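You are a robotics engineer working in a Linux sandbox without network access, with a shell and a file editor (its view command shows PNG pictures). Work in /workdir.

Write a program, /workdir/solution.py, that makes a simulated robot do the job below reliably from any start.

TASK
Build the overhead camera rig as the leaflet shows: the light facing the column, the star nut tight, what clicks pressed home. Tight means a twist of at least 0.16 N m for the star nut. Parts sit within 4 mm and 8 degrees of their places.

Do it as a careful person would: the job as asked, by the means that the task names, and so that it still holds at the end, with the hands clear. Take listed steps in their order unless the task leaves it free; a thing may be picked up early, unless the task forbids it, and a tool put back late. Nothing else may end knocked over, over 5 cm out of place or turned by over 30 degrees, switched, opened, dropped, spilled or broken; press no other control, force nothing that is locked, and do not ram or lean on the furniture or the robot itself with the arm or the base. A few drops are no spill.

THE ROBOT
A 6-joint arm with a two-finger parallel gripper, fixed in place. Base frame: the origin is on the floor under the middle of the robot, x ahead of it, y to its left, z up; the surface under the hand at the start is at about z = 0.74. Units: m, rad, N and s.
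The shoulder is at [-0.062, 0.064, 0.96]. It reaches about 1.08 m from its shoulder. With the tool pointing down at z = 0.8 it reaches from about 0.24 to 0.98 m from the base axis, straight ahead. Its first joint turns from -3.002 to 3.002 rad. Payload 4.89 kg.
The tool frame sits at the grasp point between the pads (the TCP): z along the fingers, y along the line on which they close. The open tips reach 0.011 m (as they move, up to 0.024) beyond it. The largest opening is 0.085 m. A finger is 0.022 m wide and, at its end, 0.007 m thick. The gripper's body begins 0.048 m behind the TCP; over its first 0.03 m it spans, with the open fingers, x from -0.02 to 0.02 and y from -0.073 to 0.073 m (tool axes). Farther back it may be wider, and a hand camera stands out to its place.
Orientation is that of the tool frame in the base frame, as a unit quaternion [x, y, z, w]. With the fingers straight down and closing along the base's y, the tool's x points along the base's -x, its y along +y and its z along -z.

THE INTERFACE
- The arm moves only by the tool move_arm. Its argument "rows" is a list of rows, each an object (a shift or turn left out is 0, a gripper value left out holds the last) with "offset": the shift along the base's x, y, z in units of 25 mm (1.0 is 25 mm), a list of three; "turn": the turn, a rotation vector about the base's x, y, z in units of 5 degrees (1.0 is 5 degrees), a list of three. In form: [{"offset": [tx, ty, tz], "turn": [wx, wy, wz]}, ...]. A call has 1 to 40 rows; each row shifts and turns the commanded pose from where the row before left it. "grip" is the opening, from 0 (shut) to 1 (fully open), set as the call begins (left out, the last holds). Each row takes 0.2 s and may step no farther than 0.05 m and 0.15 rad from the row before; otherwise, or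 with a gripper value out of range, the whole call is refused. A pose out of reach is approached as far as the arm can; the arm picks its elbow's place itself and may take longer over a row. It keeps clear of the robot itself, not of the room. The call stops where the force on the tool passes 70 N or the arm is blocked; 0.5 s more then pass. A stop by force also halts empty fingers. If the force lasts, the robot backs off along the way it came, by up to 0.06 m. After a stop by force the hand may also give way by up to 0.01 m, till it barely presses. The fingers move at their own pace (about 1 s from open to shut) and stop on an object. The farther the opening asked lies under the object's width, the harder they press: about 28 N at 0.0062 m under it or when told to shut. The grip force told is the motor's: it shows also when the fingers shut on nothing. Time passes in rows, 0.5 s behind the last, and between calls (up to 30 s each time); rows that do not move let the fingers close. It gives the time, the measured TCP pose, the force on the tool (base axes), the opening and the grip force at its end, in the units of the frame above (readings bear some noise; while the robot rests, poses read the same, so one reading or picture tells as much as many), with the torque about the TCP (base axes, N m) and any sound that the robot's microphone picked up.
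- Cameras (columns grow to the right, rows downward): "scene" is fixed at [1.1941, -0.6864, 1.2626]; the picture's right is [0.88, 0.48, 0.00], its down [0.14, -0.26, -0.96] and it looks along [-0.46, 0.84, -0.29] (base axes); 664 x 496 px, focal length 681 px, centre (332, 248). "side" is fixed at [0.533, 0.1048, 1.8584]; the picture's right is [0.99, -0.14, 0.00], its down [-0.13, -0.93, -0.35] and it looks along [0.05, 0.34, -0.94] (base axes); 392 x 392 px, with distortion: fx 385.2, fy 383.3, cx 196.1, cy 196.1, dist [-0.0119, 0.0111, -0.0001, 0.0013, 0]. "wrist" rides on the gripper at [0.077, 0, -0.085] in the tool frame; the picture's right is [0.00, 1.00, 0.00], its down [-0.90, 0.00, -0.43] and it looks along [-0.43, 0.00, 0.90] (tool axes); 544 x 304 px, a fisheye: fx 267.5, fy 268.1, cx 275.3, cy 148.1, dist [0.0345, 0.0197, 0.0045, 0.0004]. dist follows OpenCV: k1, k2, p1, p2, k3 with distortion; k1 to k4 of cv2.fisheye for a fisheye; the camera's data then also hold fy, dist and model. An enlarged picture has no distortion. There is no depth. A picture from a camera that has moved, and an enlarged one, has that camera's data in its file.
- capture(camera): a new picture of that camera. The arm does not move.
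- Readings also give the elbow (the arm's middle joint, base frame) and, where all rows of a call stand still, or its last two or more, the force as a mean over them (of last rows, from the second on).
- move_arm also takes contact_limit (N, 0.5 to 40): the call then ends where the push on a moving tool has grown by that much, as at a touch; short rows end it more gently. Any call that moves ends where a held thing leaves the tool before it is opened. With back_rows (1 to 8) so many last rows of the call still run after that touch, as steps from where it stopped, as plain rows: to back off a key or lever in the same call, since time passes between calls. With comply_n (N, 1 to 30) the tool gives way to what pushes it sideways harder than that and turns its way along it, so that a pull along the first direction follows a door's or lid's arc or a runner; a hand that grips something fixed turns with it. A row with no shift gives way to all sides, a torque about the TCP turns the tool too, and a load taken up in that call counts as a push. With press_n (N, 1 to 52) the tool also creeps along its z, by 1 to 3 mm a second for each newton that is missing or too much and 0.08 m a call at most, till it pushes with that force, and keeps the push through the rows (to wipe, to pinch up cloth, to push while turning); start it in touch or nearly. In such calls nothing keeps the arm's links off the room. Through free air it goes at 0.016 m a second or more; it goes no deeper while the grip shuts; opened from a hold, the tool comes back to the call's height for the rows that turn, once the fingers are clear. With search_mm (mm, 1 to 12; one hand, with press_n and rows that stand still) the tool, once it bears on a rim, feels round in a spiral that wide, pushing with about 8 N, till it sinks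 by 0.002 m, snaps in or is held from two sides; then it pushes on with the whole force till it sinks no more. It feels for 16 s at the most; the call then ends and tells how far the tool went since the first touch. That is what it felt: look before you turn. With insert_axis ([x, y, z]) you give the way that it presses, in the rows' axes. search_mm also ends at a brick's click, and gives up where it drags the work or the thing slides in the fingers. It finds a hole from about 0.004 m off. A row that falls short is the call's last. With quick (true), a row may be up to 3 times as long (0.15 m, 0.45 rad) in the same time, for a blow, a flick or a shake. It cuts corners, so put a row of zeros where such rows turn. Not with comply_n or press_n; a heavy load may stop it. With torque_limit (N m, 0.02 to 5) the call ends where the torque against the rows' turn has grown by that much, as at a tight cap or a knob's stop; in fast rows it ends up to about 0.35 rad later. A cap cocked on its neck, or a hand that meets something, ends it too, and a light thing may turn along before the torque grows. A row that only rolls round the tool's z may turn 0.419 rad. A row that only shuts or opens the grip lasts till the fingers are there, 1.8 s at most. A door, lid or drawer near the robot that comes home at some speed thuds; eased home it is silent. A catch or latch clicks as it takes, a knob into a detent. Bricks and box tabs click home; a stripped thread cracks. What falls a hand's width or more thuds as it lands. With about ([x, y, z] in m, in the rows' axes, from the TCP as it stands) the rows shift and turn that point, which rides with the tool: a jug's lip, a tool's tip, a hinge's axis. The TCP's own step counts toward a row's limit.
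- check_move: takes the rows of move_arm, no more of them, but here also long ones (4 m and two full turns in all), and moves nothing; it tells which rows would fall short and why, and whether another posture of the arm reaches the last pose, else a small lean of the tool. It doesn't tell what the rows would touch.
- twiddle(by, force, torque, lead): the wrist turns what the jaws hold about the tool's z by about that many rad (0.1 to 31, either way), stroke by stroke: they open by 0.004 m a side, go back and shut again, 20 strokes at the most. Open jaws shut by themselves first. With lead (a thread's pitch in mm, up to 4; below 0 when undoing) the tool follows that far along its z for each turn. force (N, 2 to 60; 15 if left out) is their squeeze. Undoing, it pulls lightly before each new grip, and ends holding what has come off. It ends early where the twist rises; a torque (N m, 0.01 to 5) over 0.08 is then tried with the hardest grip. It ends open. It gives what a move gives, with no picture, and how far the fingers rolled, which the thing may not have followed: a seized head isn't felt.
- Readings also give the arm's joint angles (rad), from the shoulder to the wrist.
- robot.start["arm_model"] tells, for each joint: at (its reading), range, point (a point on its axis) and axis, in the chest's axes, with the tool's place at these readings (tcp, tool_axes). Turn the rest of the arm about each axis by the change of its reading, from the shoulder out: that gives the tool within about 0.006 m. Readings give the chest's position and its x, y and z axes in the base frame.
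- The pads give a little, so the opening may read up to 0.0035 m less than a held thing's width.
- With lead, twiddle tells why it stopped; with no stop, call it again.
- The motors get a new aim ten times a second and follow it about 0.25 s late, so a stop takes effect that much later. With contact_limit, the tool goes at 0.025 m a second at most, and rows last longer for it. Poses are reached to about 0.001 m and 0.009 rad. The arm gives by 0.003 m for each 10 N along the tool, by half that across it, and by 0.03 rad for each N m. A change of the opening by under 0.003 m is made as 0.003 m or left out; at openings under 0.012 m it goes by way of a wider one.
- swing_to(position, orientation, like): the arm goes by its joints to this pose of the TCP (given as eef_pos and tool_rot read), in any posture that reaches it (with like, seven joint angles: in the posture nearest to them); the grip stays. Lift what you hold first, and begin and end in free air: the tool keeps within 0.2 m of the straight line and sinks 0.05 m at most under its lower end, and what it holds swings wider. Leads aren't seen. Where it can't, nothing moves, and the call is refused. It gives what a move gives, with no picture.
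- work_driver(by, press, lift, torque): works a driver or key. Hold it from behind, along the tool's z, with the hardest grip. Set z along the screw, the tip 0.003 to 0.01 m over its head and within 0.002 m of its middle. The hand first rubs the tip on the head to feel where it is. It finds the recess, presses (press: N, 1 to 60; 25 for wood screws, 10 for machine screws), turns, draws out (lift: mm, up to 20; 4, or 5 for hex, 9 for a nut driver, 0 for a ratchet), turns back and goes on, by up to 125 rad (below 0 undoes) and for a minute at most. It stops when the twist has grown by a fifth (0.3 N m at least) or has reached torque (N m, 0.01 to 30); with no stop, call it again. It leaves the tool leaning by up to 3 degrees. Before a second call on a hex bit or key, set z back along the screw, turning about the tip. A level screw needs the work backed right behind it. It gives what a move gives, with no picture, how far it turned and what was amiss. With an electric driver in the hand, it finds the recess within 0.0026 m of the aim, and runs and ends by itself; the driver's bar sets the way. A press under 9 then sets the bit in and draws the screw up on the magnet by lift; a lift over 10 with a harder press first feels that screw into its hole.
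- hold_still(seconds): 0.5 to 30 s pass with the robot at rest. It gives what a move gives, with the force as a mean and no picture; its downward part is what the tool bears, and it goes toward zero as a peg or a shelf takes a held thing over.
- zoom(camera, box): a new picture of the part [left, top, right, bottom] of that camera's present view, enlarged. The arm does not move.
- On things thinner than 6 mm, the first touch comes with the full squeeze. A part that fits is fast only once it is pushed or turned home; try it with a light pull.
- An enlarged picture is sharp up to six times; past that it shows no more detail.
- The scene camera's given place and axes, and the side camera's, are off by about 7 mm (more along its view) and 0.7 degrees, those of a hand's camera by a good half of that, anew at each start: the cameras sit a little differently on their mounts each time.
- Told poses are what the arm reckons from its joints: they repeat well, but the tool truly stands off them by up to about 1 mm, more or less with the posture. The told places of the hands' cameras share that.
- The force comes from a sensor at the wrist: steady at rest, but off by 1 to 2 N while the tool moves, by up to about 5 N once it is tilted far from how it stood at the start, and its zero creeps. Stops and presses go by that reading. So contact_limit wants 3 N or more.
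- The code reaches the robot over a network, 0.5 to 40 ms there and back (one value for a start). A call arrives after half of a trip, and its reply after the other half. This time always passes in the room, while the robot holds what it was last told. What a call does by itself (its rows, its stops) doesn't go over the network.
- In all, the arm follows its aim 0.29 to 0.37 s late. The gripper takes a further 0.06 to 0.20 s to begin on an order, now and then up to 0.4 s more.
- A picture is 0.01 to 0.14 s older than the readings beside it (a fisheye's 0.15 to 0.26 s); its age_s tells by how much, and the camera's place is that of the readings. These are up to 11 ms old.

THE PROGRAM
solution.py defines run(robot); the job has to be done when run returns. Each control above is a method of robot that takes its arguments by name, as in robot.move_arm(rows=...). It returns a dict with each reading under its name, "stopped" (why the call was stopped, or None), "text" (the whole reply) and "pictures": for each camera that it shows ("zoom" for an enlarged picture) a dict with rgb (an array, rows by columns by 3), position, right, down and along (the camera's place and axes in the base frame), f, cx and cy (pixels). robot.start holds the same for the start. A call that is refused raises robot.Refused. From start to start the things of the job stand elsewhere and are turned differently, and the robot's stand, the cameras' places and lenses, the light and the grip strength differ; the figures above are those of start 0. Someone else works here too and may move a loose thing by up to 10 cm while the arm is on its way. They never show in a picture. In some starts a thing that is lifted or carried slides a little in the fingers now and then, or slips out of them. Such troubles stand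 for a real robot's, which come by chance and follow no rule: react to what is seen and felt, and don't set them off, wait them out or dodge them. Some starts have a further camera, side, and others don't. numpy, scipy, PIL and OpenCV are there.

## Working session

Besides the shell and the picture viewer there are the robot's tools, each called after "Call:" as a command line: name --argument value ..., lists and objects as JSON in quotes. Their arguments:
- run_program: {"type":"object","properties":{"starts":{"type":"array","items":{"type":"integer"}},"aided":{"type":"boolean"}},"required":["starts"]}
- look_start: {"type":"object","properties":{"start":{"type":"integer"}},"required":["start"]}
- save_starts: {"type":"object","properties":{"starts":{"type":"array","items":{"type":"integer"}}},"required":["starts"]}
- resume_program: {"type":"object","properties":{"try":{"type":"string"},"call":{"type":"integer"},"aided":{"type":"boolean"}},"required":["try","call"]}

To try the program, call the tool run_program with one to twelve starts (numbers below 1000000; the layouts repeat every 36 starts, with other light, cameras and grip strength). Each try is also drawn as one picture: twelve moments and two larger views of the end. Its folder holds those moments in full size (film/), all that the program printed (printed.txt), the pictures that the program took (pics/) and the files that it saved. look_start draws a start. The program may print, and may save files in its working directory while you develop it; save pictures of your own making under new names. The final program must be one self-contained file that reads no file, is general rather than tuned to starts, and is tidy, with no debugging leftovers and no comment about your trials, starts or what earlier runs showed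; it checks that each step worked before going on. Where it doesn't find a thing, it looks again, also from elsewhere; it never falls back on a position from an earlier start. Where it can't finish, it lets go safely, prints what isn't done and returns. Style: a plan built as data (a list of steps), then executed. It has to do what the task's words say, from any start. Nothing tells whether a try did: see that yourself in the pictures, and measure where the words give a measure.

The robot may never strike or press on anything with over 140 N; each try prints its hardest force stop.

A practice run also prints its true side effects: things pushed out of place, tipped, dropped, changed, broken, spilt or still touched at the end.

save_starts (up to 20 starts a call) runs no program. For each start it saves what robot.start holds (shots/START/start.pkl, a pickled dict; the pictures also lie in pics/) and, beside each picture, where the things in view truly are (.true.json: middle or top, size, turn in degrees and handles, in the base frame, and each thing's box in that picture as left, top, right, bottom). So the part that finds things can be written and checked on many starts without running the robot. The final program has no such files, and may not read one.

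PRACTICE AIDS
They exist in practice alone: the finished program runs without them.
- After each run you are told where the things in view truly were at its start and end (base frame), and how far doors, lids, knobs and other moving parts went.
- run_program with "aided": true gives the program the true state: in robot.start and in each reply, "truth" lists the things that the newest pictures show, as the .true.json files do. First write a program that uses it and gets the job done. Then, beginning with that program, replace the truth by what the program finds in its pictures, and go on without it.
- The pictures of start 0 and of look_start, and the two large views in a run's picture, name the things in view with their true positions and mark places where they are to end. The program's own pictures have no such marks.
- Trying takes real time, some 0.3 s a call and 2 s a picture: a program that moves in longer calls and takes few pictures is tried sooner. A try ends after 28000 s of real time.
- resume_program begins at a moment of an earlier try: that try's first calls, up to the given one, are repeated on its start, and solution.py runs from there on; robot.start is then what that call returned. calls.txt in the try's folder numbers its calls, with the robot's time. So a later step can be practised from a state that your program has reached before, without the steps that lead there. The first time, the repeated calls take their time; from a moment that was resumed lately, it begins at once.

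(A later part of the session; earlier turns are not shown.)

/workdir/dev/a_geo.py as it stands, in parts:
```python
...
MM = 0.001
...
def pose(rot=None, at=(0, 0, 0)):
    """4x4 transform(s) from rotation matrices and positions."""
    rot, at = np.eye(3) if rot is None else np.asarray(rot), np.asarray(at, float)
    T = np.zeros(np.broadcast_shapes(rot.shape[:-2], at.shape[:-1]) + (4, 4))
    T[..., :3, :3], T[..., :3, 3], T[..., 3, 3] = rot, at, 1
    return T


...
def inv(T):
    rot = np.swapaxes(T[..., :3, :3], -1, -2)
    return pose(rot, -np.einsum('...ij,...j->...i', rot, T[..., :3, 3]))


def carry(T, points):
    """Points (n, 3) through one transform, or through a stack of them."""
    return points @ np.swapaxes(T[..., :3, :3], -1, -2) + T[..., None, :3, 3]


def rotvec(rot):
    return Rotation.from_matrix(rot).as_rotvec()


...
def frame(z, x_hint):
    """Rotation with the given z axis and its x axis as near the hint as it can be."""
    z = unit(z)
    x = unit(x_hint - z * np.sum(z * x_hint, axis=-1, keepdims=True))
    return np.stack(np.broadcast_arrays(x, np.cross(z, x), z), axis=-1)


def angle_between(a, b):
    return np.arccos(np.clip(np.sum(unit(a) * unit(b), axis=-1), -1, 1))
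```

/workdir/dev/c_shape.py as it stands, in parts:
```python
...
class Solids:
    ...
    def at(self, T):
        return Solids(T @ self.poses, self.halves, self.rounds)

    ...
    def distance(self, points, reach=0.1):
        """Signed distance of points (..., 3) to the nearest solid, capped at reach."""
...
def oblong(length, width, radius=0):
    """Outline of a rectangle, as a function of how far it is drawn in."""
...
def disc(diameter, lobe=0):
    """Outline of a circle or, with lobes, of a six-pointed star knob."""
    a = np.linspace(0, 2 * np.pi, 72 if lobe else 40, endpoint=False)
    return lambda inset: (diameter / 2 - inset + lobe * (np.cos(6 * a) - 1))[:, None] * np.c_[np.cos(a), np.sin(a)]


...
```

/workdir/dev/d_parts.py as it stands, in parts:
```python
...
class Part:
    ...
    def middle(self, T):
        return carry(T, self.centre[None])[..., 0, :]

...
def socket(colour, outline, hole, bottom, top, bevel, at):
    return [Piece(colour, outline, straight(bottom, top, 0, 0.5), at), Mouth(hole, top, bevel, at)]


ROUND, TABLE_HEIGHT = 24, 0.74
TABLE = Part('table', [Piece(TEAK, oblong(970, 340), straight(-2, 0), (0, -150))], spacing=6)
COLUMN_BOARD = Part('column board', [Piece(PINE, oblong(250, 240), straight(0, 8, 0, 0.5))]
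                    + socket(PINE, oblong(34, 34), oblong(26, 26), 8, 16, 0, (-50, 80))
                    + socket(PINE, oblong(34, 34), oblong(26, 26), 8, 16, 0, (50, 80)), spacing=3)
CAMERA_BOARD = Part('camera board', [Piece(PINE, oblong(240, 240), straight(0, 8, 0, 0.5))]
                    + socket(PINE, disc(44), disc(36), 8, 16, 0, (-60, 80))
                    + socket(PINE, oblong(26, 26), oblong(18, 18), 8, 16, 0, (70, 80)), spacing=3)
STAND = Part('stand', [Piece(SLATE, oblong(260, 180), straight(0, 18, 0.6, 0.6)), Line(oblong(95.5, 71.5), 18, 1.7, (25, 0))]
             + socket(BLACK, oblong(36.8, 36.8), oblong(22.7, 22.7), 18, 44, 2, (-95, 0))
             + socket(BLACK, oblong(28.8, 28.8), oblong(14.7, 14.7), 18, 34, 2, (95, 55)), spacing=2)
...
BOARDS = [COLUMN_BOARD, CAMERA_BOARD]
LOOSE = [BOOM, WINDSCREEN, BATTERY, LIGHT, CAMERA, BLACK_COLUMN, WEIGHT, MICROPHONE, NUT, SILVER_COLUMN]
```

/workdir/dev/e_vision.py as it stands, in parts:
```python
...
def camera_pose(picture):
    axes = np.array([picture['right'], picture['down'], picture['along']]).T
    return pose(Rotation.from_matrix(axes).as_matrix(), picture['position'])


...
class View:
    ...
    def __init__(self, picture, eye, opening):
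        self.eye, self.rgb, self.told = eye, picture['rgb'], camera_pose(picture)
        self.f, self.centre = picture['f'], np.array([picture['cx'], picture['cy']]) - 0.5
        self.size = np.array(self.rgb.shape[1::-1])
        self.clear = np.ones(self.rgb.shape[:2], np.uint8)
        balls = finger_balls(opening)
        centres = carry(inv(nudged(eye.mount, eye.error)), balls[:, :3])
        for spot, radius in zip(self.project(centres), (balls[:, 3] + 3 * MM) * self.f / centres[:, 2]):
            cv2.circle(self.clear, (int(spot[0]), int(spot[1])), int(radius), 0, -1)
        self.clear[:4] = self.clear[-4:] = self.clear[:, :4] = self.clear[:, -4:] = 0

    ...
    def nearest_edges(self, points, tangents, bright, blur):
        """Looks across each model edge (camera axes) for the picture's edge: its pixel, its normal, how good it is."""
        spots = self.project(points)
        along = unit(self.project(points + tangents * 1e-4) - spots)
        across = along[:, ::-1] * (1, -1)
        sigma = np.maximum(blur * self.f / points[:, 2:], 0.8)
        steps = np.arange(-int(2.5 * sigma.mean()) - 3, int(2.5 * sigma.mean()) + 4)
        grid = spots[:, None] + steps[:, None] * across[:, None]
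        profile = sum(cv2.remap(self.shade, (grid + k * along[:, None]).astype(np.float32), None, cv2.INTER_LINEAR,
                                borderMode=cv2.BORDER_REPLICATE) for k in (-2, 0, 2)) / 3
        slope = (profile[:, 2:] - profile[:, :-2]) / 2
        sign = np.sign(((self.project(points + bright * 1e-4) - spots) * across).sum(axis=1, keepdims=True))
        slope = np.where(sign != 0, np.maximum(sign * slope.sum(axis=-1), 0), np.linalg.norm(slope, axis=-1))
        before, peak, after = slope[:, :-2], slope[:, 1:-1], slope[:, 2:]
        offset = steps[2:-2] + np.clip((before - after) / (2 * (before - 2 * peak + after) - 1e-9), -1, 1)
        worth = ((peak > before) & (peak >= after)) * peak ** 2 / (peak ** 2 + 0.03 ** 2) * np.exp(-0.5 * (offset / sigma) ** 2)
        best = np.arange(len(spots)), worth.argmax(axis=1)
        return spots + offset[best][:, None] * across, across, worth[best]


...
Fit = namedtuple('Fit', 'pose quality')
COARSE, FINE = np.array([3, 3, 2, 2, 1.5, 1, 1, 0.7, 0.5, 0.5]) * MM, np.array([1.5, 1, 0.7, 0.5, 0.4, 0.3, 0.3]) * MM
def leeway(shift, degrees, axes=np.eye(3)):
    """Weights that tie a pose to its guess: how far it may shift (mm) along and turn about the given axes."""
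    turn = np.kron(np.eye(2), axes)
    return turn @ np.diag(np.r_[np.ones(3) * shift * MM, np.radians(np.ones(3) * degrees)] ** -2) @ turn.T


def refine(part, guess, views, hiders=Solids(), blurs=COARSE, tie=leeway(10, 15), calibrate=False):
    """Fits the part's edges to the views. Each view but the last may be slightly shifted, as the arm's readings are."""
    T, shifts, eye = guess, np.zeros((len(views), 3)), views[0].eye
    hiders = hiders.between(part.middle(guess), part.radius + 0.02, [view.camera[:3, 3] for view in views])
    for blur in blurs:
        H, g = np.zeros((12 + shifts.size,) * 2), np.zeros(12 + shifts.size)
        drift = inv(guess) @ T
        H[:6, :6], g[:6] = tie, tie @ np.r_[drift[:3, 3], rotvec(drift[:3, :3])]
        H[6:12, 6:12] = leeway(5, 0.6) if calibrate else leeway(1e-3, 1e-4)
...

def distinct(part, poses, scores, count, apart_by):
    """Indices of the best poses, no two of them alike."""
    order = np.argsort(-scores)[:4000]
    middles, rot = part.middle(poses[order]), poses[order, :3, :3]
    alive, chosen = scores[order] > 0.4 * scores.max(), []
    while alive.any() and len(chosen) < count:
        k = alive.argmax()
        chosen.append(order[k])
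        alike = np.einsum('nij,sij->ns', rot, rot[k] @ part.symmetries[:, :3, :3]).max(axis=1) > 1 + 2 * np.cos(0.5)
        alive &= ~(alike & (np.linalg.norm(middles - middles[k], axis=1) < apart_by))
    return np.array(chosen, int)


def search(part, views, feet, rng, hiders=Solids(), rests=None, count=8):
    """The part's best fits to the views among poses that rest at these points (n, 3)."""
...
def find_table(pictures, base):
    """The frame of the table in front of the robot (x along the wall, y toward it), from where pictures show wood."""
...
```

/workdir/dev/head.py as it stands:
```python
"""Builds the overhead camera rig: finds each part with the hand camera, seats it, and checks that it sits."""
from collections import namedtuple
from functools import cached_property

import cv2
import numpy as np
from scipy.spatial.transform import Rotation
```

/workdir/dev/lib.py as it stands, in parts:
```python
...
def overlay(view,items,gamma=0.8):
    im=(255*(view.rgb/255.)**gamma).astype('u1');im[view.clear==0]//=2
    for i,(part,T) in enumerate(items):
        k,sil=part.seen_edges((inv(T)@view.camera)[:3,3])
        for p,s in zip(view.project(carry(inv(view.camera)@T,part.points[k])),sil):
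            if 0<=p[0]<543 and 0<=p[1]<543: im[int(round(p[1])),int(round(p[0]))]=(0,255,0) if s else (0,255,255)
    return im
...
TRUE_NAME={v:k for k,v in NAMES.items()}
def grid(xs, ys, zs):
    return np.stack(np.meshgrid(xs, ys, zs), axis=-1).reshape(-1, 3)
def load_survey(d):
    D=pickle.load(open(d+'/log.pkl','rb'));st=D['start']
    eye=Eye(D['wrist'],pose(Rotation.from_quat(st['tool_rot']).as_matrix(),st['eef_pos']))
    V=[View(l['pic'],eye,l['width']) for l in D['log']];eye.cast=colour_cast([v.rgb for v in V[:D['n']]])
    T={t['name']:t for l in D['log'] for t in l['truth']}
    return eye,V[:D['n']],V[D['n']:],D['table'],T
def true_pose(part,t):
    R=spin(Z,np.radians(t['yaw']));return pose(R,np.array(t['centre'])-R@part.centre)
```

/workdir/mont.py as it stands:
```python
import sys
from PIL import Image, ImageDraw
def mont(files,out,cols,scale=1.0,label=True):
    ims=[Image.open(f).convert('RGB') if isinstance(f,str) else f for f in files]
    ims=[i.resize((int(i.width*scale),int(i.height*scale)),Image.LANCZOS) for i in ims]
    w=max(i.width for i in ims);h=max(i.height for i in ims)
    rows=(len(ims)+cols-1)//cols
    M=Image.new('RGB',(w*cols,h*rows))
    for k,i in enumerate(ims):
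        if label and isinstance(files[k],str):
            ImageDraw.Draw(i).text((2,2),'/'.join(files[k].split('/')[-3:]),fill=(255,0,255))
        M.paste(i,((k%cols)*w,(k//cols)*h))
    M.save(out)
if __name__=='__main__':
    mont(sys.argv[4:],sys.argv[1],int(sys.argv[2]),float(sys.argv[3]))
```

View /tmp/m.png

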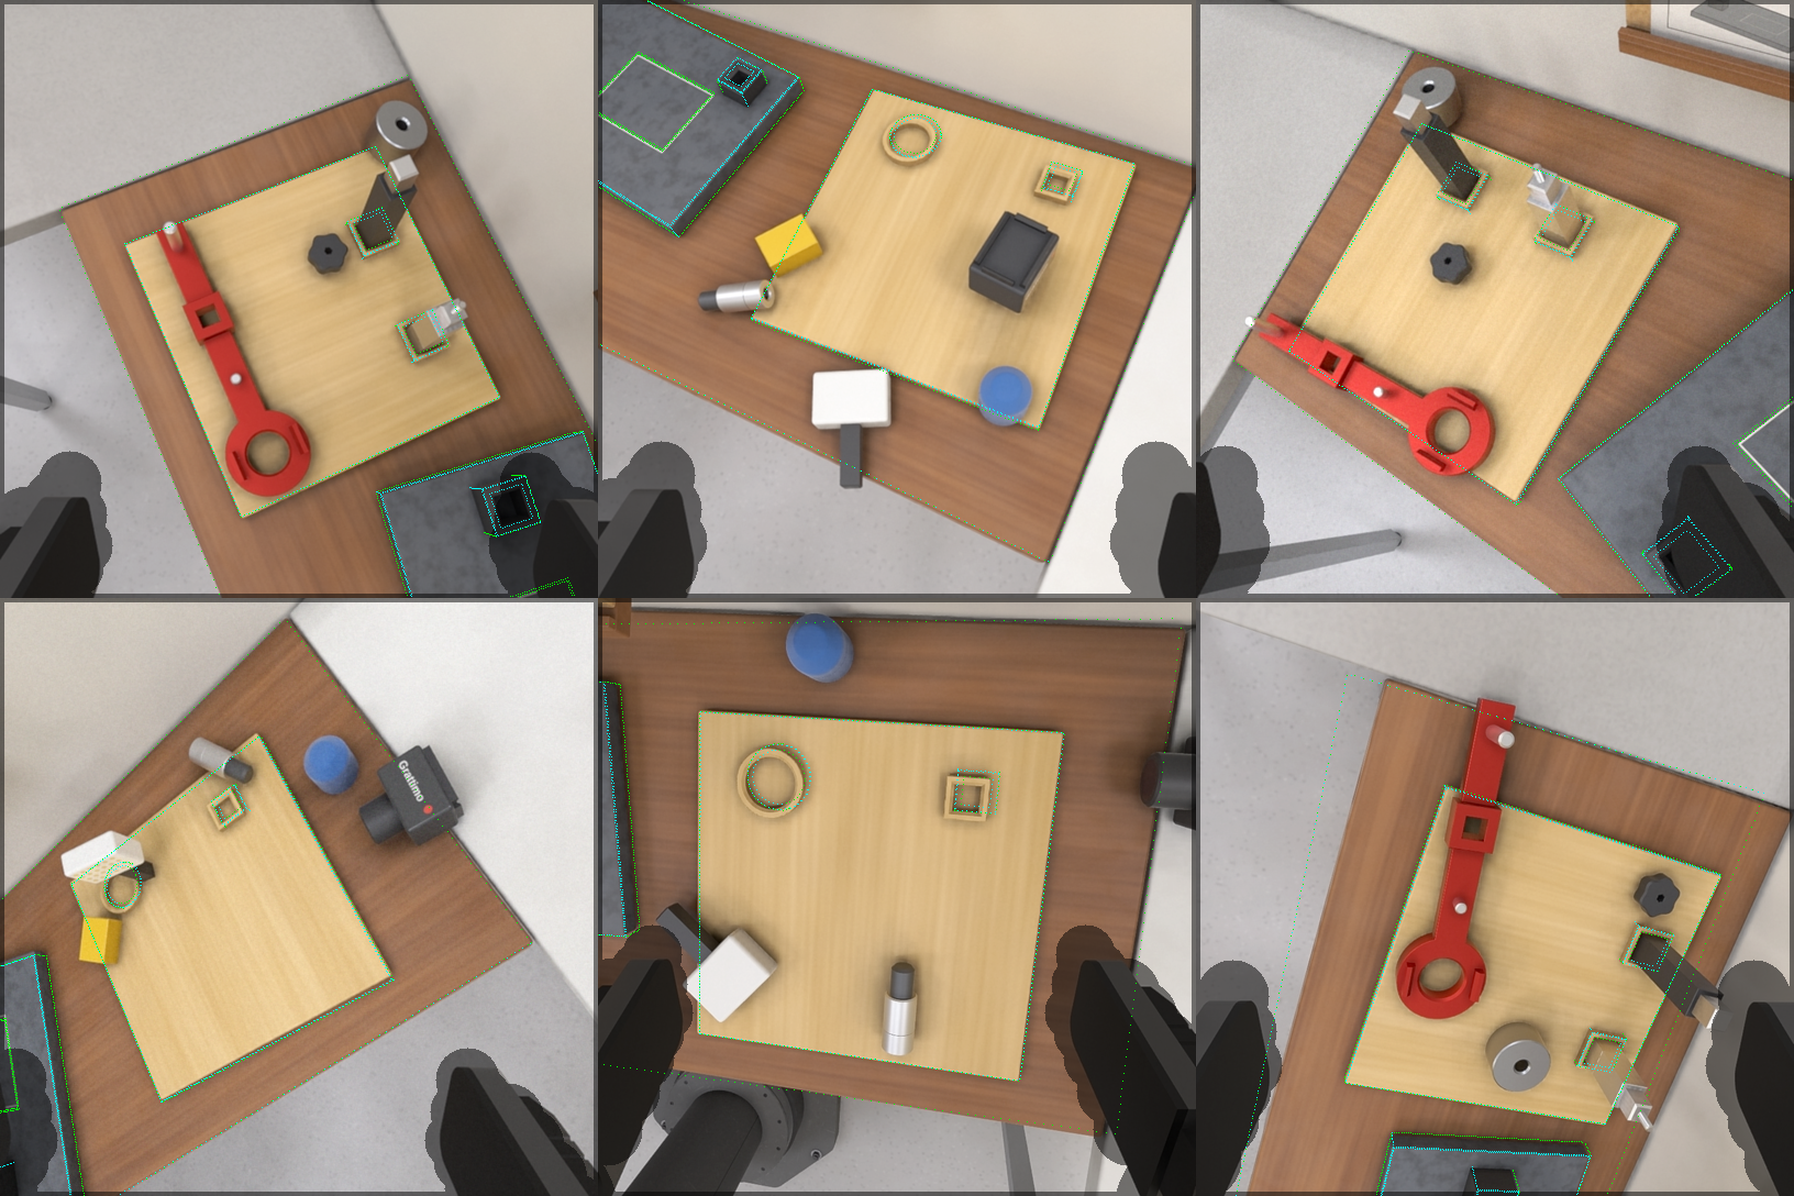

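```bash
cd /workdir && python3 - <<'E'
s=open('dev/d_parts.py').read()
s=s.replace("socket(PINE, disc(44), disc(36), 8, 16, 0, (-60, 80))","socket(PINE, disc(44), disc(34), 8, 16, 0, (-63, 79))").replace("oblong(26, 26), oblong(18, 18), 8, 16, 0, (70, 80))","oblong(27, 27), oblong(17, 17), 8, 16, 0, (66, 79))").replace("oblong(34, 34), oblong(26, 26)","oblong(35, 35), oblong(25, 25)")
open('dev/d_parts.py','w').write(s)
s=open('dev/e_vision.py').read()
s=s.replace("self.eye, self.rgb, self.told = eye, picture['rgb'], camera_pose(picture)","self.picture, self.eye, self.rgb, self.told = picture, eye, picture['rgb'], camera_pose(picture)")
s=s.replace("def distinct(",'''def levelled(T):
    """The pose stood flat on the table."""
    return pose(frame(Z, T[:3, 0]), (*T[:2, 3], TABLE_HEIGHT))


def calibrate(guess, views, rng):
    """Finds the hand camera's error together with the stand's pose."""
    eye, results = views[0].eye, []
    for depth in (0, 4, -4, 8, -8, 12, -12):
        eye.error = np.r_[rng.normal(size=2) * 2 * MM * bool(depth), depth * MM, 0, 0, 0]
        fit = refine(STAND, levelled(guess), views, blurs=np.r_[5 * MM, 4 * MM, COARSE], tie=FLAT, calibrate=True)
        results.append((fit, eye.error))
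    fit, eye.error = max(results, key=lambda result: result[0].quality)
    return refine(STAND, levelled(fit.pose), views, blurs=FINE, tie=FLAT, calibrate=True)


def distinct(''')
s=s.replace("def refine(part","FLAT = leeway((30, 30, 0.3), (0.1, 0.1, 5))\n\n\ndef refine(part")
open('dev/e_vision.py','w').write(s)
E
cat > dev/t2.py <<'E'
from lib import *
for d in sorted(glob.glob('runs/009*')+glob.glob('runs/010*')):
    eye,V,C,table,T=load_survey(d);t=time.time();rng=np.random.default_rng(0)
    table=find_table([v.picture for v in V],np.array([0.06,0,0])).pose
    feet=carry(table,grid(np.arange(-.3,.3,.008),np.arange(-.26,-.06,.008),[0]))
    fs=search(STAND,V,feet,rng,count=3);t1=time.time()-t
    f=calibrate(fs[0].pose,C,rng);t2=time.time()-t
    S=true_pose(STAND,T['slate stand'])
    tb=refine(TABLE,table,V,blurs=np.array([10,8,6,4,3,2])*MM,tie=FLAT)
    print(d[9:],round(t1,1),round(t2,1),round(f.quality,2),(f.pose[:3,3]-S[:3,3])/MM,np.degrees(rotvec(f.pose[:3,:3]@S[:3,:3].T)),eye.error[:3]/MM,np.degrees(eye.error[3:]),round(tb.quality,2),carry(inv(tb.pose),np.array([T['leaflet']['centre']]))[0,:2]/MM if 'leaflet' in T else '',(inv(table)@tb.pose)[:2,3]/MM)
    pickle.dump((eye.error,f.pose,tb.pose),open(d+'/cal.pkl','wb'))
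E
python3 dev/t2.py
cat > dev/t3.py <<'E'
from lib import *
ims=[]
for d in sys.argv[1:]:
    eye,V,C,table,T=load_survey(d);eye.error,S,table=pickle.load(open(d+'/cal.pkl','rb'));rng=np.random.default_rng(0)
    world=STAND.solids.at(S);feet=carry(table,grid(np.arange(-.6,.6,.007),np.arange(-.33,.02,.007),[0]));out=[d[9:]]
    for part in BOARDS+LOOSE:
        t=time.time()
        ft=feet.copy()
        for h in (8,18): ft[world.distance(feet+[0,0,(h-1)*MM])<0,2]=TABLE_HEIGHT+h*MM
        fs=search(part,V,ft if part in LOOSE else feet[::3],rng,world,count=8 if part in LOOSE else 4)
        tr=T[TRUE_NAME[part]];err=[np.linalg.norm(part.middle(f.pose)-tr['centre'])/MM for f in fs]
        tilt=[abs(np.degrees(angle_between(f.pose[:3,2],Z))-tr['tilt']) for f in fs]
        good=[e<4 and a<8 for e,a in zip(err,tilt)]
        wrong=max([f.quality for f,g in zip(fs,good) if not g],default=0);right=max([f.quality for f,g in zip(fs,good) if g],default=0)
        out.append(f"{part.name[:4]} {right:.2f}/{wrong:.2f}{'!!' if right<=wrong else ''}"+(f"({err[0]:.0f},{tilt[0]:.0f})" if fs and right<=wrong else '')+f" {time.time()-t:.0f}s")
        if part in BOARDS: world=world+part.solids.at(fs[0].pose)
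    print(' '.join(out),flush=True)
E
ls -d runs/009* runs/010* | xargs -P2 -n7 python3 dev/t3.py
```

```text
start0 2.2 3.2 0.74 [0.7  1.2  0.12] [-0.07 -0.01 -0.23] [-3.59 -2.91 10.64] [-0.13  0.11 -0.34] 0.47 [-1.23  1.49] [-4.22 -6.  ]
start12 1.8 2.7 0.74 [ 0.13  0.44 -0.01] [ 0.07  0.02 -0.29] [ -0.7   -5.76 -10.34] [-0.21 -0.3   0.15] 0.47 [1.52 2.02] [5.24 1.02]
start1 1.8 2.7 0.75 [ 0.14 -1.4  -0.01] [-0.1   0.07  0.36] [ 0.96 -1.44 -0.98] [-0.26  0.16  0.11] 0.48 [-0.31  3.31] [ 1.53 -0.26]
start13 2.0 3.0 0.73 [-0.95 -1.24 -0.06] [-0.08  0.12 -0.21] [-2.05 -0.99  0.4 ] [-0.18  0.13  0.12] 0.51 [2.03 4.22] [ 2.21 -8.32]
start14 1.8 2.8 0.58 [-0.69 -2.17  0.26] [-0.01 -0.02  1.2 ] [-1.21 -6.34  0.43] [ 0.07  0.5  -0.9 ] 0.39 [-0.42  2.67] [-4.58  2.23]
start15 1.8 2.7 0.71 [ 0.06  0.9  -0.01] [-0.09  0.09 -0.26] [ 0.21 -3.86 -0.72] [-0.16  0.08 -0.07] 0.45 [ 0.92 -0.26] [ 3.36 -5.64]
start16 1.9 2.8 0.73 [0.37 1.31 0.06] [-0.06  0.05  0.04] [ 3.6  -1.69 -3.9 ] [ 0.03  0.33 -0.17] 0.45 [1.68 2.19] [6.16 2.67]
start17 1.7 2.7 0.74 [ 0.14 -0.42 -0.1 ] [-0.02  0.07 -0.01] [-0.79 -5.65 -2.18] [-0.48 -0.17  0.01] 0.5 [-0.26  0.9 ] [ 4.16 -5.74]
start18 1.8 2.8 0.71 [ 0.43  0.18 -0.05] [-0.02 -0.06 -0.07] [ 3.03  2.07 10.79] [-0.01  0.22 -0.41] 0.5 [-0.59  2.68] [ 4.31 -7.24]
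start2 1.9 3.0 0.7 [-1.14 -0.43  0.1 ] [-0.1   0.05  0.63] [-2.19 -0.84 -1.36] [-0.14 -0.25 -0.22] 0.45 [0.96 2.88] [ 2.41 -8.34]
start3 2.0 3.1 0.75 [-0.62  0.99  0.03] [-0.01  0.12 -0.36] [ 0.06 -2.69  4.61] [-0.16 -0.22 -0.06] 0.49 [1.69 1.49] [ 2.98 -5.97]
start48 1.9 2.8 0.7 [ 0.76 -0.62  0.03] [ 0.01  0.13 -0.3 ] [ 2.11 -2.46 -0.85] [ 0.14 -0.19  0.14] 0.49 [ 0.82 -0.53] [ 3.66 -5.2 ]
start5 1.9 2.8 0.73 [ 0.53  0.11 -0.05] [-0.01 -0.01 -0.35] [-0.93 -0.7   0.49] [-0.14  0.11  0.03] 0.54 [ 0.4  -0.04] [ 3.61 -5.62]
start7 1.8 2.8 0.74 [-0.8   0.18  0.01] [-0.02 -0.06 -0.42] [ 1.91 -0.34  2.5 ] [0.18 0.24 0.3 ] 0.5 [0.36 2.68] [4.7  2.33]
start17 colu 0.62/0.47 2s came 0.58/0.00 1s boom 0.66/0.29 8s wind 0.59/0.39 0s batt 0.73/0.59 1s ligh 0.76/0.49 3s came 0.47/0.35 2s blac 0.63/0.31 2s coun 0.55/0.37 1s micr 0.63/0.49 1s star 0.66/0.58 1s silv 0.56/0.48 1s
start0 colu 0.62/0.44 2s came 0.61/0.00 1s boom 0.72/0.34 9s wind 0.59/0.43 0s batt 0.75/0.58 1s ligh 0.84/0.54 3s came 0.49/0.40 2s blac 0.70/0.50 2s coun 0.54/0.40 1s micr 0.57/0.39 1s star 0.69/0.57 1s silv 0.47/0.39 2s
start18 colu 0.53/0.46 2s came 0.60/0.00 1s boom 0.67/0.41 7s wind 0.62/0.48 0s batt 0.73/0.57 1s ligh 0.77/0.32 2s came 0.44/0.27 1s blac 0.66/0.33 1s coun 0.53/0.36 1s micr 0.72/0.46 1s star 0.65/0.45 1s silv 0.46/0.50!!(304,92) 1s
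start12 colu 0.50/0.42 2s came 0.57/0.00 1s boom 0.64/0.35 7s wind 0.57/0.41 0s batt 0.59/0.55 0s ligh 0.84/0.47 2s came 0.50/0.33 1s blac 0.62/0.46 1s coun 0.46/0.35 1s micr 0.71/0.47 1s star 0.63/0.51 1s silv 0.49/0.45 1s
start2 colu 0.51/0.39 2s came 0.60/0.00 1s boom 0.66/0.53 7s wind 0.62/0.53 0s batt 0.74/0.62 0s ligh 0.86/0.64 3s came 0.55/0.31 2s blac 0.62/0.34 2s coun 0.55/0.36 1s micr 0.56/0.37 1s star 0.75/0.53 1s silv 0.57/0.32 1s
start1 colu 0.71/0.41 2s came 0.67/0.00 1s boom 0.59/0.32 8s wind 0.56/0.39 0s batt 0.68/0.46 0s ligh 0.84/0.46 3s came 0.54/0.37 2s blac 0.64/0.51 2s coun 0.00/0.59!!(5,1) 1s micr 0.59/0.38 1s star 0.58/0.42 1s silv 0.51/0.38 1s
start3 colu 0.56/0.44 2s came 0.63/0.00 1s boom 0.64/0.44 8s wind 0.60/0.39 0s batt 0.73/0.58 0s ligh 0.83/0.49 3s came 0.66/0.45 1s blac 0.72/0.46 1s coun 0.61/0.45 1s micr 0.67/0.45 1s star 0.70/0.50 1s silv 0.54/0.33 1s
start13 colu 0.62/0.48 2s came 0.64/0.00 1s boom 0.73/0.39 9s wind 0.57/0.42 0s batt 0.74/0.62 1s ligh 0.82/0.46 3s came 0.61/0.43 1s blac 0.69/0.44 1s coun 0.60/0.42 1s micr 0.59/0.59!!(300,21) 1s star 0.54/0.66!!(313,72) 1s silv 0.55/0.46 2s
start48 colu 0.66/0.51 2s came 0.57/0.00 1s boom 0.71/0.34 9s wind 0.58/0.42 0s batt 0.60/0.51 1s ligh 0.83/0.34 3s came 0.62/0.42 1s blac 0.65/0.40 2s coun 0.44/0.30 1s micr 0.62/0.44 1s star 0.57/0.54 1s silv 0.51/0.46 2s
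start14 colu 0.53/0.43 2s came 0.48/0.00 1s boom 0.64/0.30 7s wind 0.45/0.25 0s batt 0.00/0.71!!(4,3) 0s ligh 0.85/0.52 3s came 0.42/0.37 1s blac 0.63/0.47 1s coun 0.46/0.33 1s micr 0.63/0.40 1s star 0.00/0.66!!(4,1) 1s silv 0.45/0.36 1s
start5 colu 0.61/0.41 2s came 0.55/0.00 1s boom 0.70/0.35 8s wind 0.63/0.49 0s batt 0.71/0.69 0s ligh 0.81/0.49 3s came 0.00/0.56!!(4,8) 1s blac 0.59/0.26 2s coun 0.57/0.32 1s micr 0.63/0.43 1s star 0.59/0.44 1s silv 0.48/0.44 1s
start15 colu 0.63/0.44 2s came 0.67/0.00 1s boom 0.70/0.46 7s wind 0.61/0.32 0s batt 0.73/0.69 0s ligh 0.81/0.41 3s came 0.33/0.37!!(13,101) 2s blac 0.64/0.50 2s coun 0.58/0.37 1s micr 0.50/0.35 1s star 0.58/0.45 1s silv 0.53/0.37 1s
start7 colu 0.62/0.50 2s came 0.68/0.00 1s boom 0.56/0.33 8s wind 0.61/0.46 0s batt 0.69/0.66 0s ligh 0.80/0.47 3s came 0.56/0.36 2s blac 0.62/0.42 2s coun 0.57/0.42 1s micr 0.67/0.49 1s star 0.52/0.43 1s silv 0.48/0.34 1s
start16 colu 0.55/0.39 2s came 0.58/0.00 1s boom 0.69/0.45 8s wind 0.56/0.35 0s batt 0.71/0.46 0s ligh 0.82/0.44 3s came 0.50/0.33 2s blac 0.71/0.56 1s coun 0.59/0.33 1s micr 0.60/0.37 1s star 0.53/0.54!!(382,33) 1s silv 0.52/0.36 1s
```

```bash
cd /workdir && cat > /tmp/t.py <<'E'
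import sys;sys.path.insert(0,'/workdir/dev')
from lib import *
d='runs/010_start14'
eye,V,C,table,T=load_survey(d);eye.error,S,table=pickle.load(open(d+'/cal.pkl','rb'))
ims=[Image.fromarray(overlay(v,[(STAND,S)])) for v in C]
rng=np.random.default_rng(0)
for k in range(10):
    eye.error=rng.normal(size=6)*np.r_[3*MM,3*MM,5*MM,.004,.004,.004]
    f=refine(STAND,levelled(S),C,blurs=np.r_[5 * MM, 4 * MM, COARSE],tie=FLAT,calibrate=True);print(round(f.quality,2),eye.error[:3]/MM,np.degrees(eye.error[3:]))
eye.error*=0
for v in C:
    f=refine(STAND,S,[v],blurs=np.r_[5 * MM, 4 * MM, COARSE]);print(round(f.quality,2),(f.pose-S)[:3,3]/MM,np.degrees(rotvec(f.pose[:3,:3]@S[:3,:3].T)))
mont(ims,'/tmp/m.png',3,1.0)
E
python3 /tmp/t.py; cat runs/010_start14/calls.txt | tail -16 | tr '\n' ' '
```

```text
0.8 [-0.98 -6.96  0.2 ] [ 0.13  0.29 -0.43]
0.29 [-3.9  -0.45  3.36] [ 0.14  1.02 -0.86]
0.29 [ 1.6  -5.54 -5.84] [-0.5  -0.73 -1.14]
0.65 [-0.82 -5.52  0.63] [ 0.24  0.26 -0.44]
0.68 [-0.68 -5.76  0.52] [ 0.28  0.22 -0.32]
0.8 [-0.98 -6.96  0.2 ] [ 0.13  0.29 -0.43]
0.8 [-0.97 -6.95  0.19] [ 0.13  0.29 -0.43]
0.36 [ 1.54 -0.85  4.66] [ 0.07 -0.01  0.2 ]
0.33 [2.85 0.91 6.28] [-0.08 -0.24  0.71]
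0.65 [-1.08 -5.51  0.6 ] [ 0.2   0.34 -0.61]
0.78 [-3.77 -4.37  1.62] [ 0.15  0.24 -1.05]
0.75 [ 3.21 -4.45  4.18] [-0.07  0.02 -1.05]
0.33 [0.45 0.64 4.72] [ 0.08 -0.2  -0.85]
0.54 [-0.61  1.61  5.45] [ 0.56  1.16 -0.43]
0.75 [-5.76  0.3   3.22] [ 0.13  0.15 -1.  ]
21 22.9 s zoom 22 24.5 s swing_to 23 25.5 s hold_still 24 25.5 s zoom 25 27.7 s swing_to 26 28.7 s hold_still 27 28.7 s zoom 28 31.9 s swing_to 29 32.9 s hold_still 30 32.9 s zoom 31 35.6 s swing_to 32 36.6 s hold_still 33 36.6 s zoom 34 38.4 s swing_to 35 39.4 s hold_still 36 39.4 s zoom 
```

View /tmp/m.png

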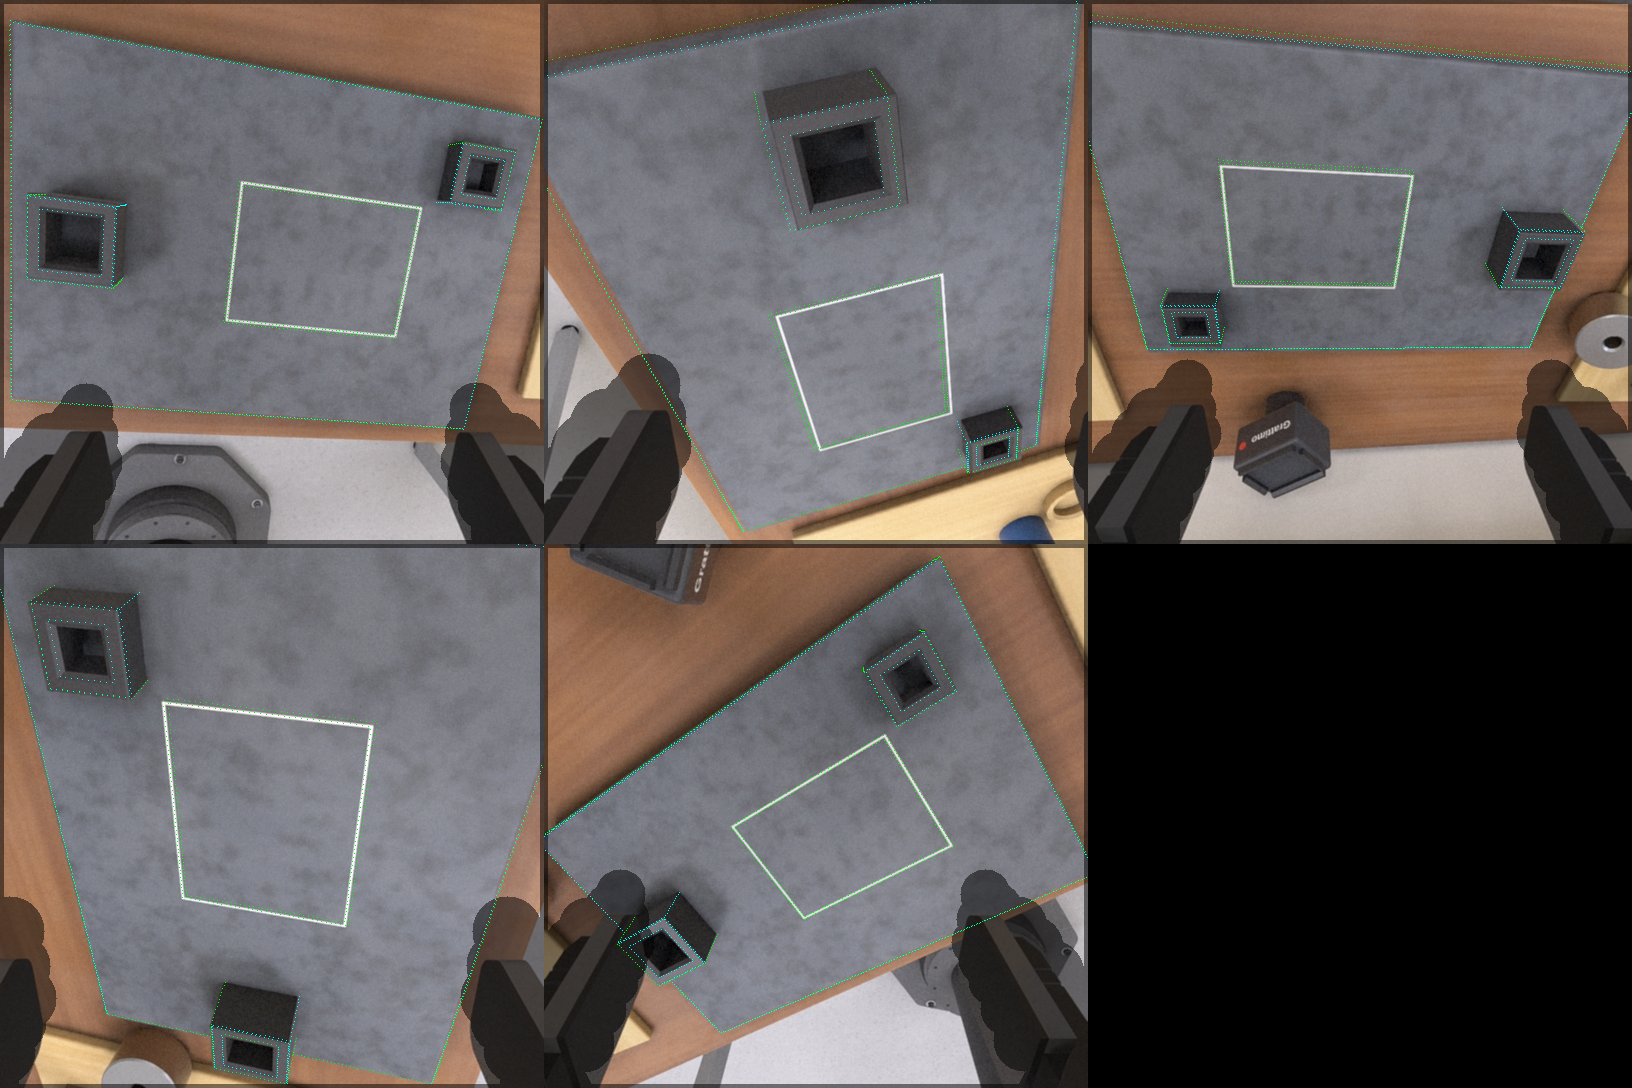

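```bash
cd /workdir && python3 - <<'E'
s=open('dev/e_vision.py').read()
s=s.replace("""        worth = ((peak > before) & (peak >= after)) * peak ** 2 / (peak ** 2 + 0.03 ** 2) * np.exp(-0.5 * (offset / sigma) ** 2)
""","""        strength = ((peak > before) & (peak >= after)) * peak ** 2 / (peak ** 2 + (0.03 * max(1, blur / MM)) ** 2)
        worth = strength * np.exp(-0.5 * (offset / sigma) ** 2)
""")
old=s[s.index("    eye, results = views[0].eye, []"):s.index("def distinct(")]
new='''    eye, best, error = views[0].eye, Fit(guess, 0), np.zeros(6)
    for scatter in (0, 1, 1, 1, 1, 0.6, 0.6, 0.3, 0.3):
        eye.error = error + rng.normal(size=6) * scatter * (3, 3, 6, 3, 3, 3) * MM
        fit = refine(STAND, levelled(best.pose), views, blurs=np.r_[6 * MM, 5 * MM, 4 * MM, COARSE], tie=FLAT, calibrate=True)
        if fit.quality > best.quality:
            best, error = fit, eye.error
    eye.error = error
    return refine(STAND, levelled(best.pose), views, blurs=FINE, tie=FLAT, calibrate=True)


'''
s=s.replace(old,new)
open('dev/e_vision.py','w').write(s)
E
python3 dev/t2.py | cut -c1-120;  ls -d runs/009* runs/010* | xargs -P2 -n7 python3 dev/t3.py | sed 's/ [0-9]s//g'
```

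```text
start0 2.1 3.5 0.74 [0.7  1.2  0.12] [-0.07 -0.01 -0.23] [-3.6  -2.91 10.64] [-0.13  0.11 -0.34] 0.45 [1.03 0.84] [-5.84
start12 1.8 3.3 0.74 [ 0.13  0.44 -0.01] [ 0.07  0.02 -0.29] [ -0.7   -5.76 -10.34] [-0.21 -0.3   0.15] 0.44 [0.87 2.11]
start1 1.9 3.5 0.75 [ 0.14 -1.4  -0.01] [-0.1   0.07  0.36] [ 0.96 -1.44 -0.98] [-0.26  0.16  0.11] 0.46 [-0.34  3.27] [
start13 2.1 3.6 0.73 [-0.95 -1.24 -0.05] [-0.08  0.12 -0.21] [-2.05 -0.99  0.4 ] [-0.18  0.13  0.12] 0.5 [-0.3   3.67] [
start14 1.9 3.4 0.75 [ 0.34 -1.07  0.03] [-0.03  0.03  0.79] [-1.22 -7.09  0.15] [ 0.11  0.35 -0.51] 0.41 [-0.37  2.27] 
start15 1.8 3.2 0.71 [ 0.06  0.9  -0.01] [-0.09  0.09 -0.26] [ 0.21 -3.87 -0.72] [-0.16  0.08 -0.08] 0.43 [ 0.5  -0.84] 
start16 1.9 3.2 0.73 [0.37 1.31 0.06] [-0.06  0.05  0.04] [ 3.6  -1.69 -3.9 ] [ 0.03  0.33 -0.17] 0.44 [0.06 1.52] [8.08
start17 1.7 3.1 0.74 [ 0.14 -0.43 -0.1 ] [-0.02  0.07 -0.01] [-0.79 -5.65 -2.18] [-0.48 -0.17  0.01] 0.47 [-0.3   0.86] 
start18 1.9 3.3 0.71 [ 0.43  0.18 -0.05] [-0.02 -0.06 -0.08] [ 3.05  2.07 10.79] [-0.01  0.21 -0.4 ] 0.48 [-0.39  2.53] 
start2 1.8 3.2 0.7 [-1.14 -0.43  0.1 ] [-0.1   0.05  0.63] [-2.19 -0.84 -1.36] [-0.14 -0.25 -0.22] 0.43 [-2.42  2.45] [ 
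start3 1.9 3.2 0.75 [-0.62  0.99  0.03] [-0.01  0.12 -0.36] [ 0.06 -2.69  4.61] [-0.16 -0.22 -0.06] 0.46 [1.74 1.39] [ 2
start48 1.8 3.1 0.7 [ 0.75 -0.62  0.03] [ 0.01  0.12 -0.29] [ 2.1  -2.47 -0.84] [ 0.14 -0.19  0.13] 0.45 [ 0.8  -1.09] [
start5 1.8 3.1 0.73 [ 0.53  0.11 -0.05] [-0.01 -0.01 -0.35] [-0.92 -0.7   0.49] [-0.14  0.11  0.04] 0.51 [-0.5 -0. ] [ 4
start7 1.7 2.9 0.74 [-0.8   0.18  0.01] [-0.02 -0.06 -0.41] [ 1.91 -0.34  2.5 ] [0.18 0.24 0.3 ] 0.47 [0.31 2.73] [4.72 
start17 colu 0.62/0.47 came 0.61/0.00 boom 0.65/0.33 wind 0.59/0.39 batt 0.73/0.59 ligh 0.76/0.50 came 0.52/0.38 blac 0.63/0.35 coun 0.55/0.38 micr 0.63/0.46 star 0.66/0.58 silv 0.56/0.60!!(244,93)
start0 colu 0.62/0.40 came 0.61/0.00 boom 0.72/0.35 wind 0.59/0.43 batt 0.75/0.55 ligh 0.84/0.54 came 0.48/0.36 blac 0.70/0.44 coun 0.54/0.40 micr 0.57/0.38 star 0.69/0.47 silv 0.47/0.41
start18 colu 0.53/0.47 came 0.60/0.00 boom 0.68/0.42 wind 0.62/0.48 batt 0.72/0.59 ligh 0.77/0.36 came 0.51/0.26 blac 0.66/0.27 coun 0.53/0.35 micr 0.72/0.45 star 0.65/0.46 silv 0.46/0.55!!(234,89)
start12 colu 0.54/0.44 came 0.57/0.00 boom 0.64/0.35 wind 0.58/0.41 batt 0.58/0.56 ligh 0.84/0.49 came 0.50/0.40 blac 0.61/0.51 coun 0.46/0.33 micr 0.71/0.48 star 0.63/0.50 silv 0.49/0.54!!(277,88)
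start2 colu 0.58/0.43 came 0.60/0.00 boom 0.70/0.39 wind 0.62/0.52 batt 0.74/0.59 ligh 0.88/0.44 came 0.55/0.33 blac 0.66/0.51 coun 0.55/0.40 micr 0.56/0.38 star 0.75/0.48 silv 0.60/0.48
start1 colu 0.71/0.45 came 0.67/0.00 boom 0.59/0.32 wind 0.55/0.39 batt 0.68/0.45 ligh 0.84/0.46 came 0.54/0.34 blac 0.64/0.51 coun 0.00/0.59!!(5,1) micr 0.59/0.37 star 0.58/0.41 silv 0.51/0.38
start3 colu 0.56/0.43 came 0.64/0.00 boom 0.64/0.44 wind 0.60/0.47 batt 0.73/0.58 ligh 0.83/0.49 came 0.66/0.49 blac 0.72/0.50 coun 0.61/0.39 micr 0.67/0.43 star 0.70/0.49 silv 0.54/0.55!!(350,89)
start13 colu 0.62/0.45 came 0.64/0.00 boom 0.73/0.41 wind 0.58/0.42 batt 0.74/0.62 ligh 0.82/0.52 came 0.59/0.50 blac 0.69/0.41 coun 0.60/0.42 micr 0.59/0.41 star 0.54/0.49 silv 0.55/0.46
start48 colu 0.65/0.49 came 0.57/0.00 boom 0.71/0.42 wind 0.58/0.42 batt 0.62/0.49 ligh 0.83/0.00 came 0.62/0.45 blac 0.66/0.41 coun 0.55/0.30 micr 0.62/0.45 star 0.58/0.58 silv 0.56/0.43
start14 colu 0.58/0.44 came 0.60/0.00 boom 0.64/0.33 wind 0.54/0.41 batt 0.72/0.71 ligh 0.86/0.52 came 0.46/0.33 blac 0.66/0.68!!(440,90) coun 0.51/0.33 micr 0.00/0.64!!(5,2) star 0.67/0.57 silv 0.48/0.43
start5 colu 0.61/0.40 came 0.55/0.00 boom 0.70/0.32 wind 0.63/0.36 batt 0.70/0.68 ligh 0.82/0.48 came 0.53/0.43 blac 0.59/0.47 coun 0.49/0.35 micr 0.63/0.48 star 0.59/0.48 silv 0.48/0.43
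start15 colu 0.63/0.43 came 0.68/0.00 boom 0.70/0.33 wind 0.62/0.48 batt 0.73/0.69 ligh 0.81/0.42 came 0.00/0.38!!(13,39) blac 0.64/0.49 coun 0.58/0.37 micr 0.51/0.45 star 0.58/0.40 silv 0.53/0.43
start7 colu 0.62/0.49 came 0.67/0.00 boom 0.58/0.33 wind 0.60/0.46 batt 0.69/0.58 ligh 0.80/0.48 came 0.56/0.36 blac 0.63/0.57 coun 0.58/0.40 micr 0.67/0.50 star 0.52/0.48 silv 0.48/0.33
start16 colu 0.54/0.39 came 0.58/0.00 boom 0.60/0.37 wind 0.56/0.45 batt 0.71/0.47 ligh 0.82/0.44 came 0.53/0.48 blac 0.72/0.55 coun 0.59/0.34 micr 0.60/0.42 star 0.54/0.52 silv 0.52/0.33
```

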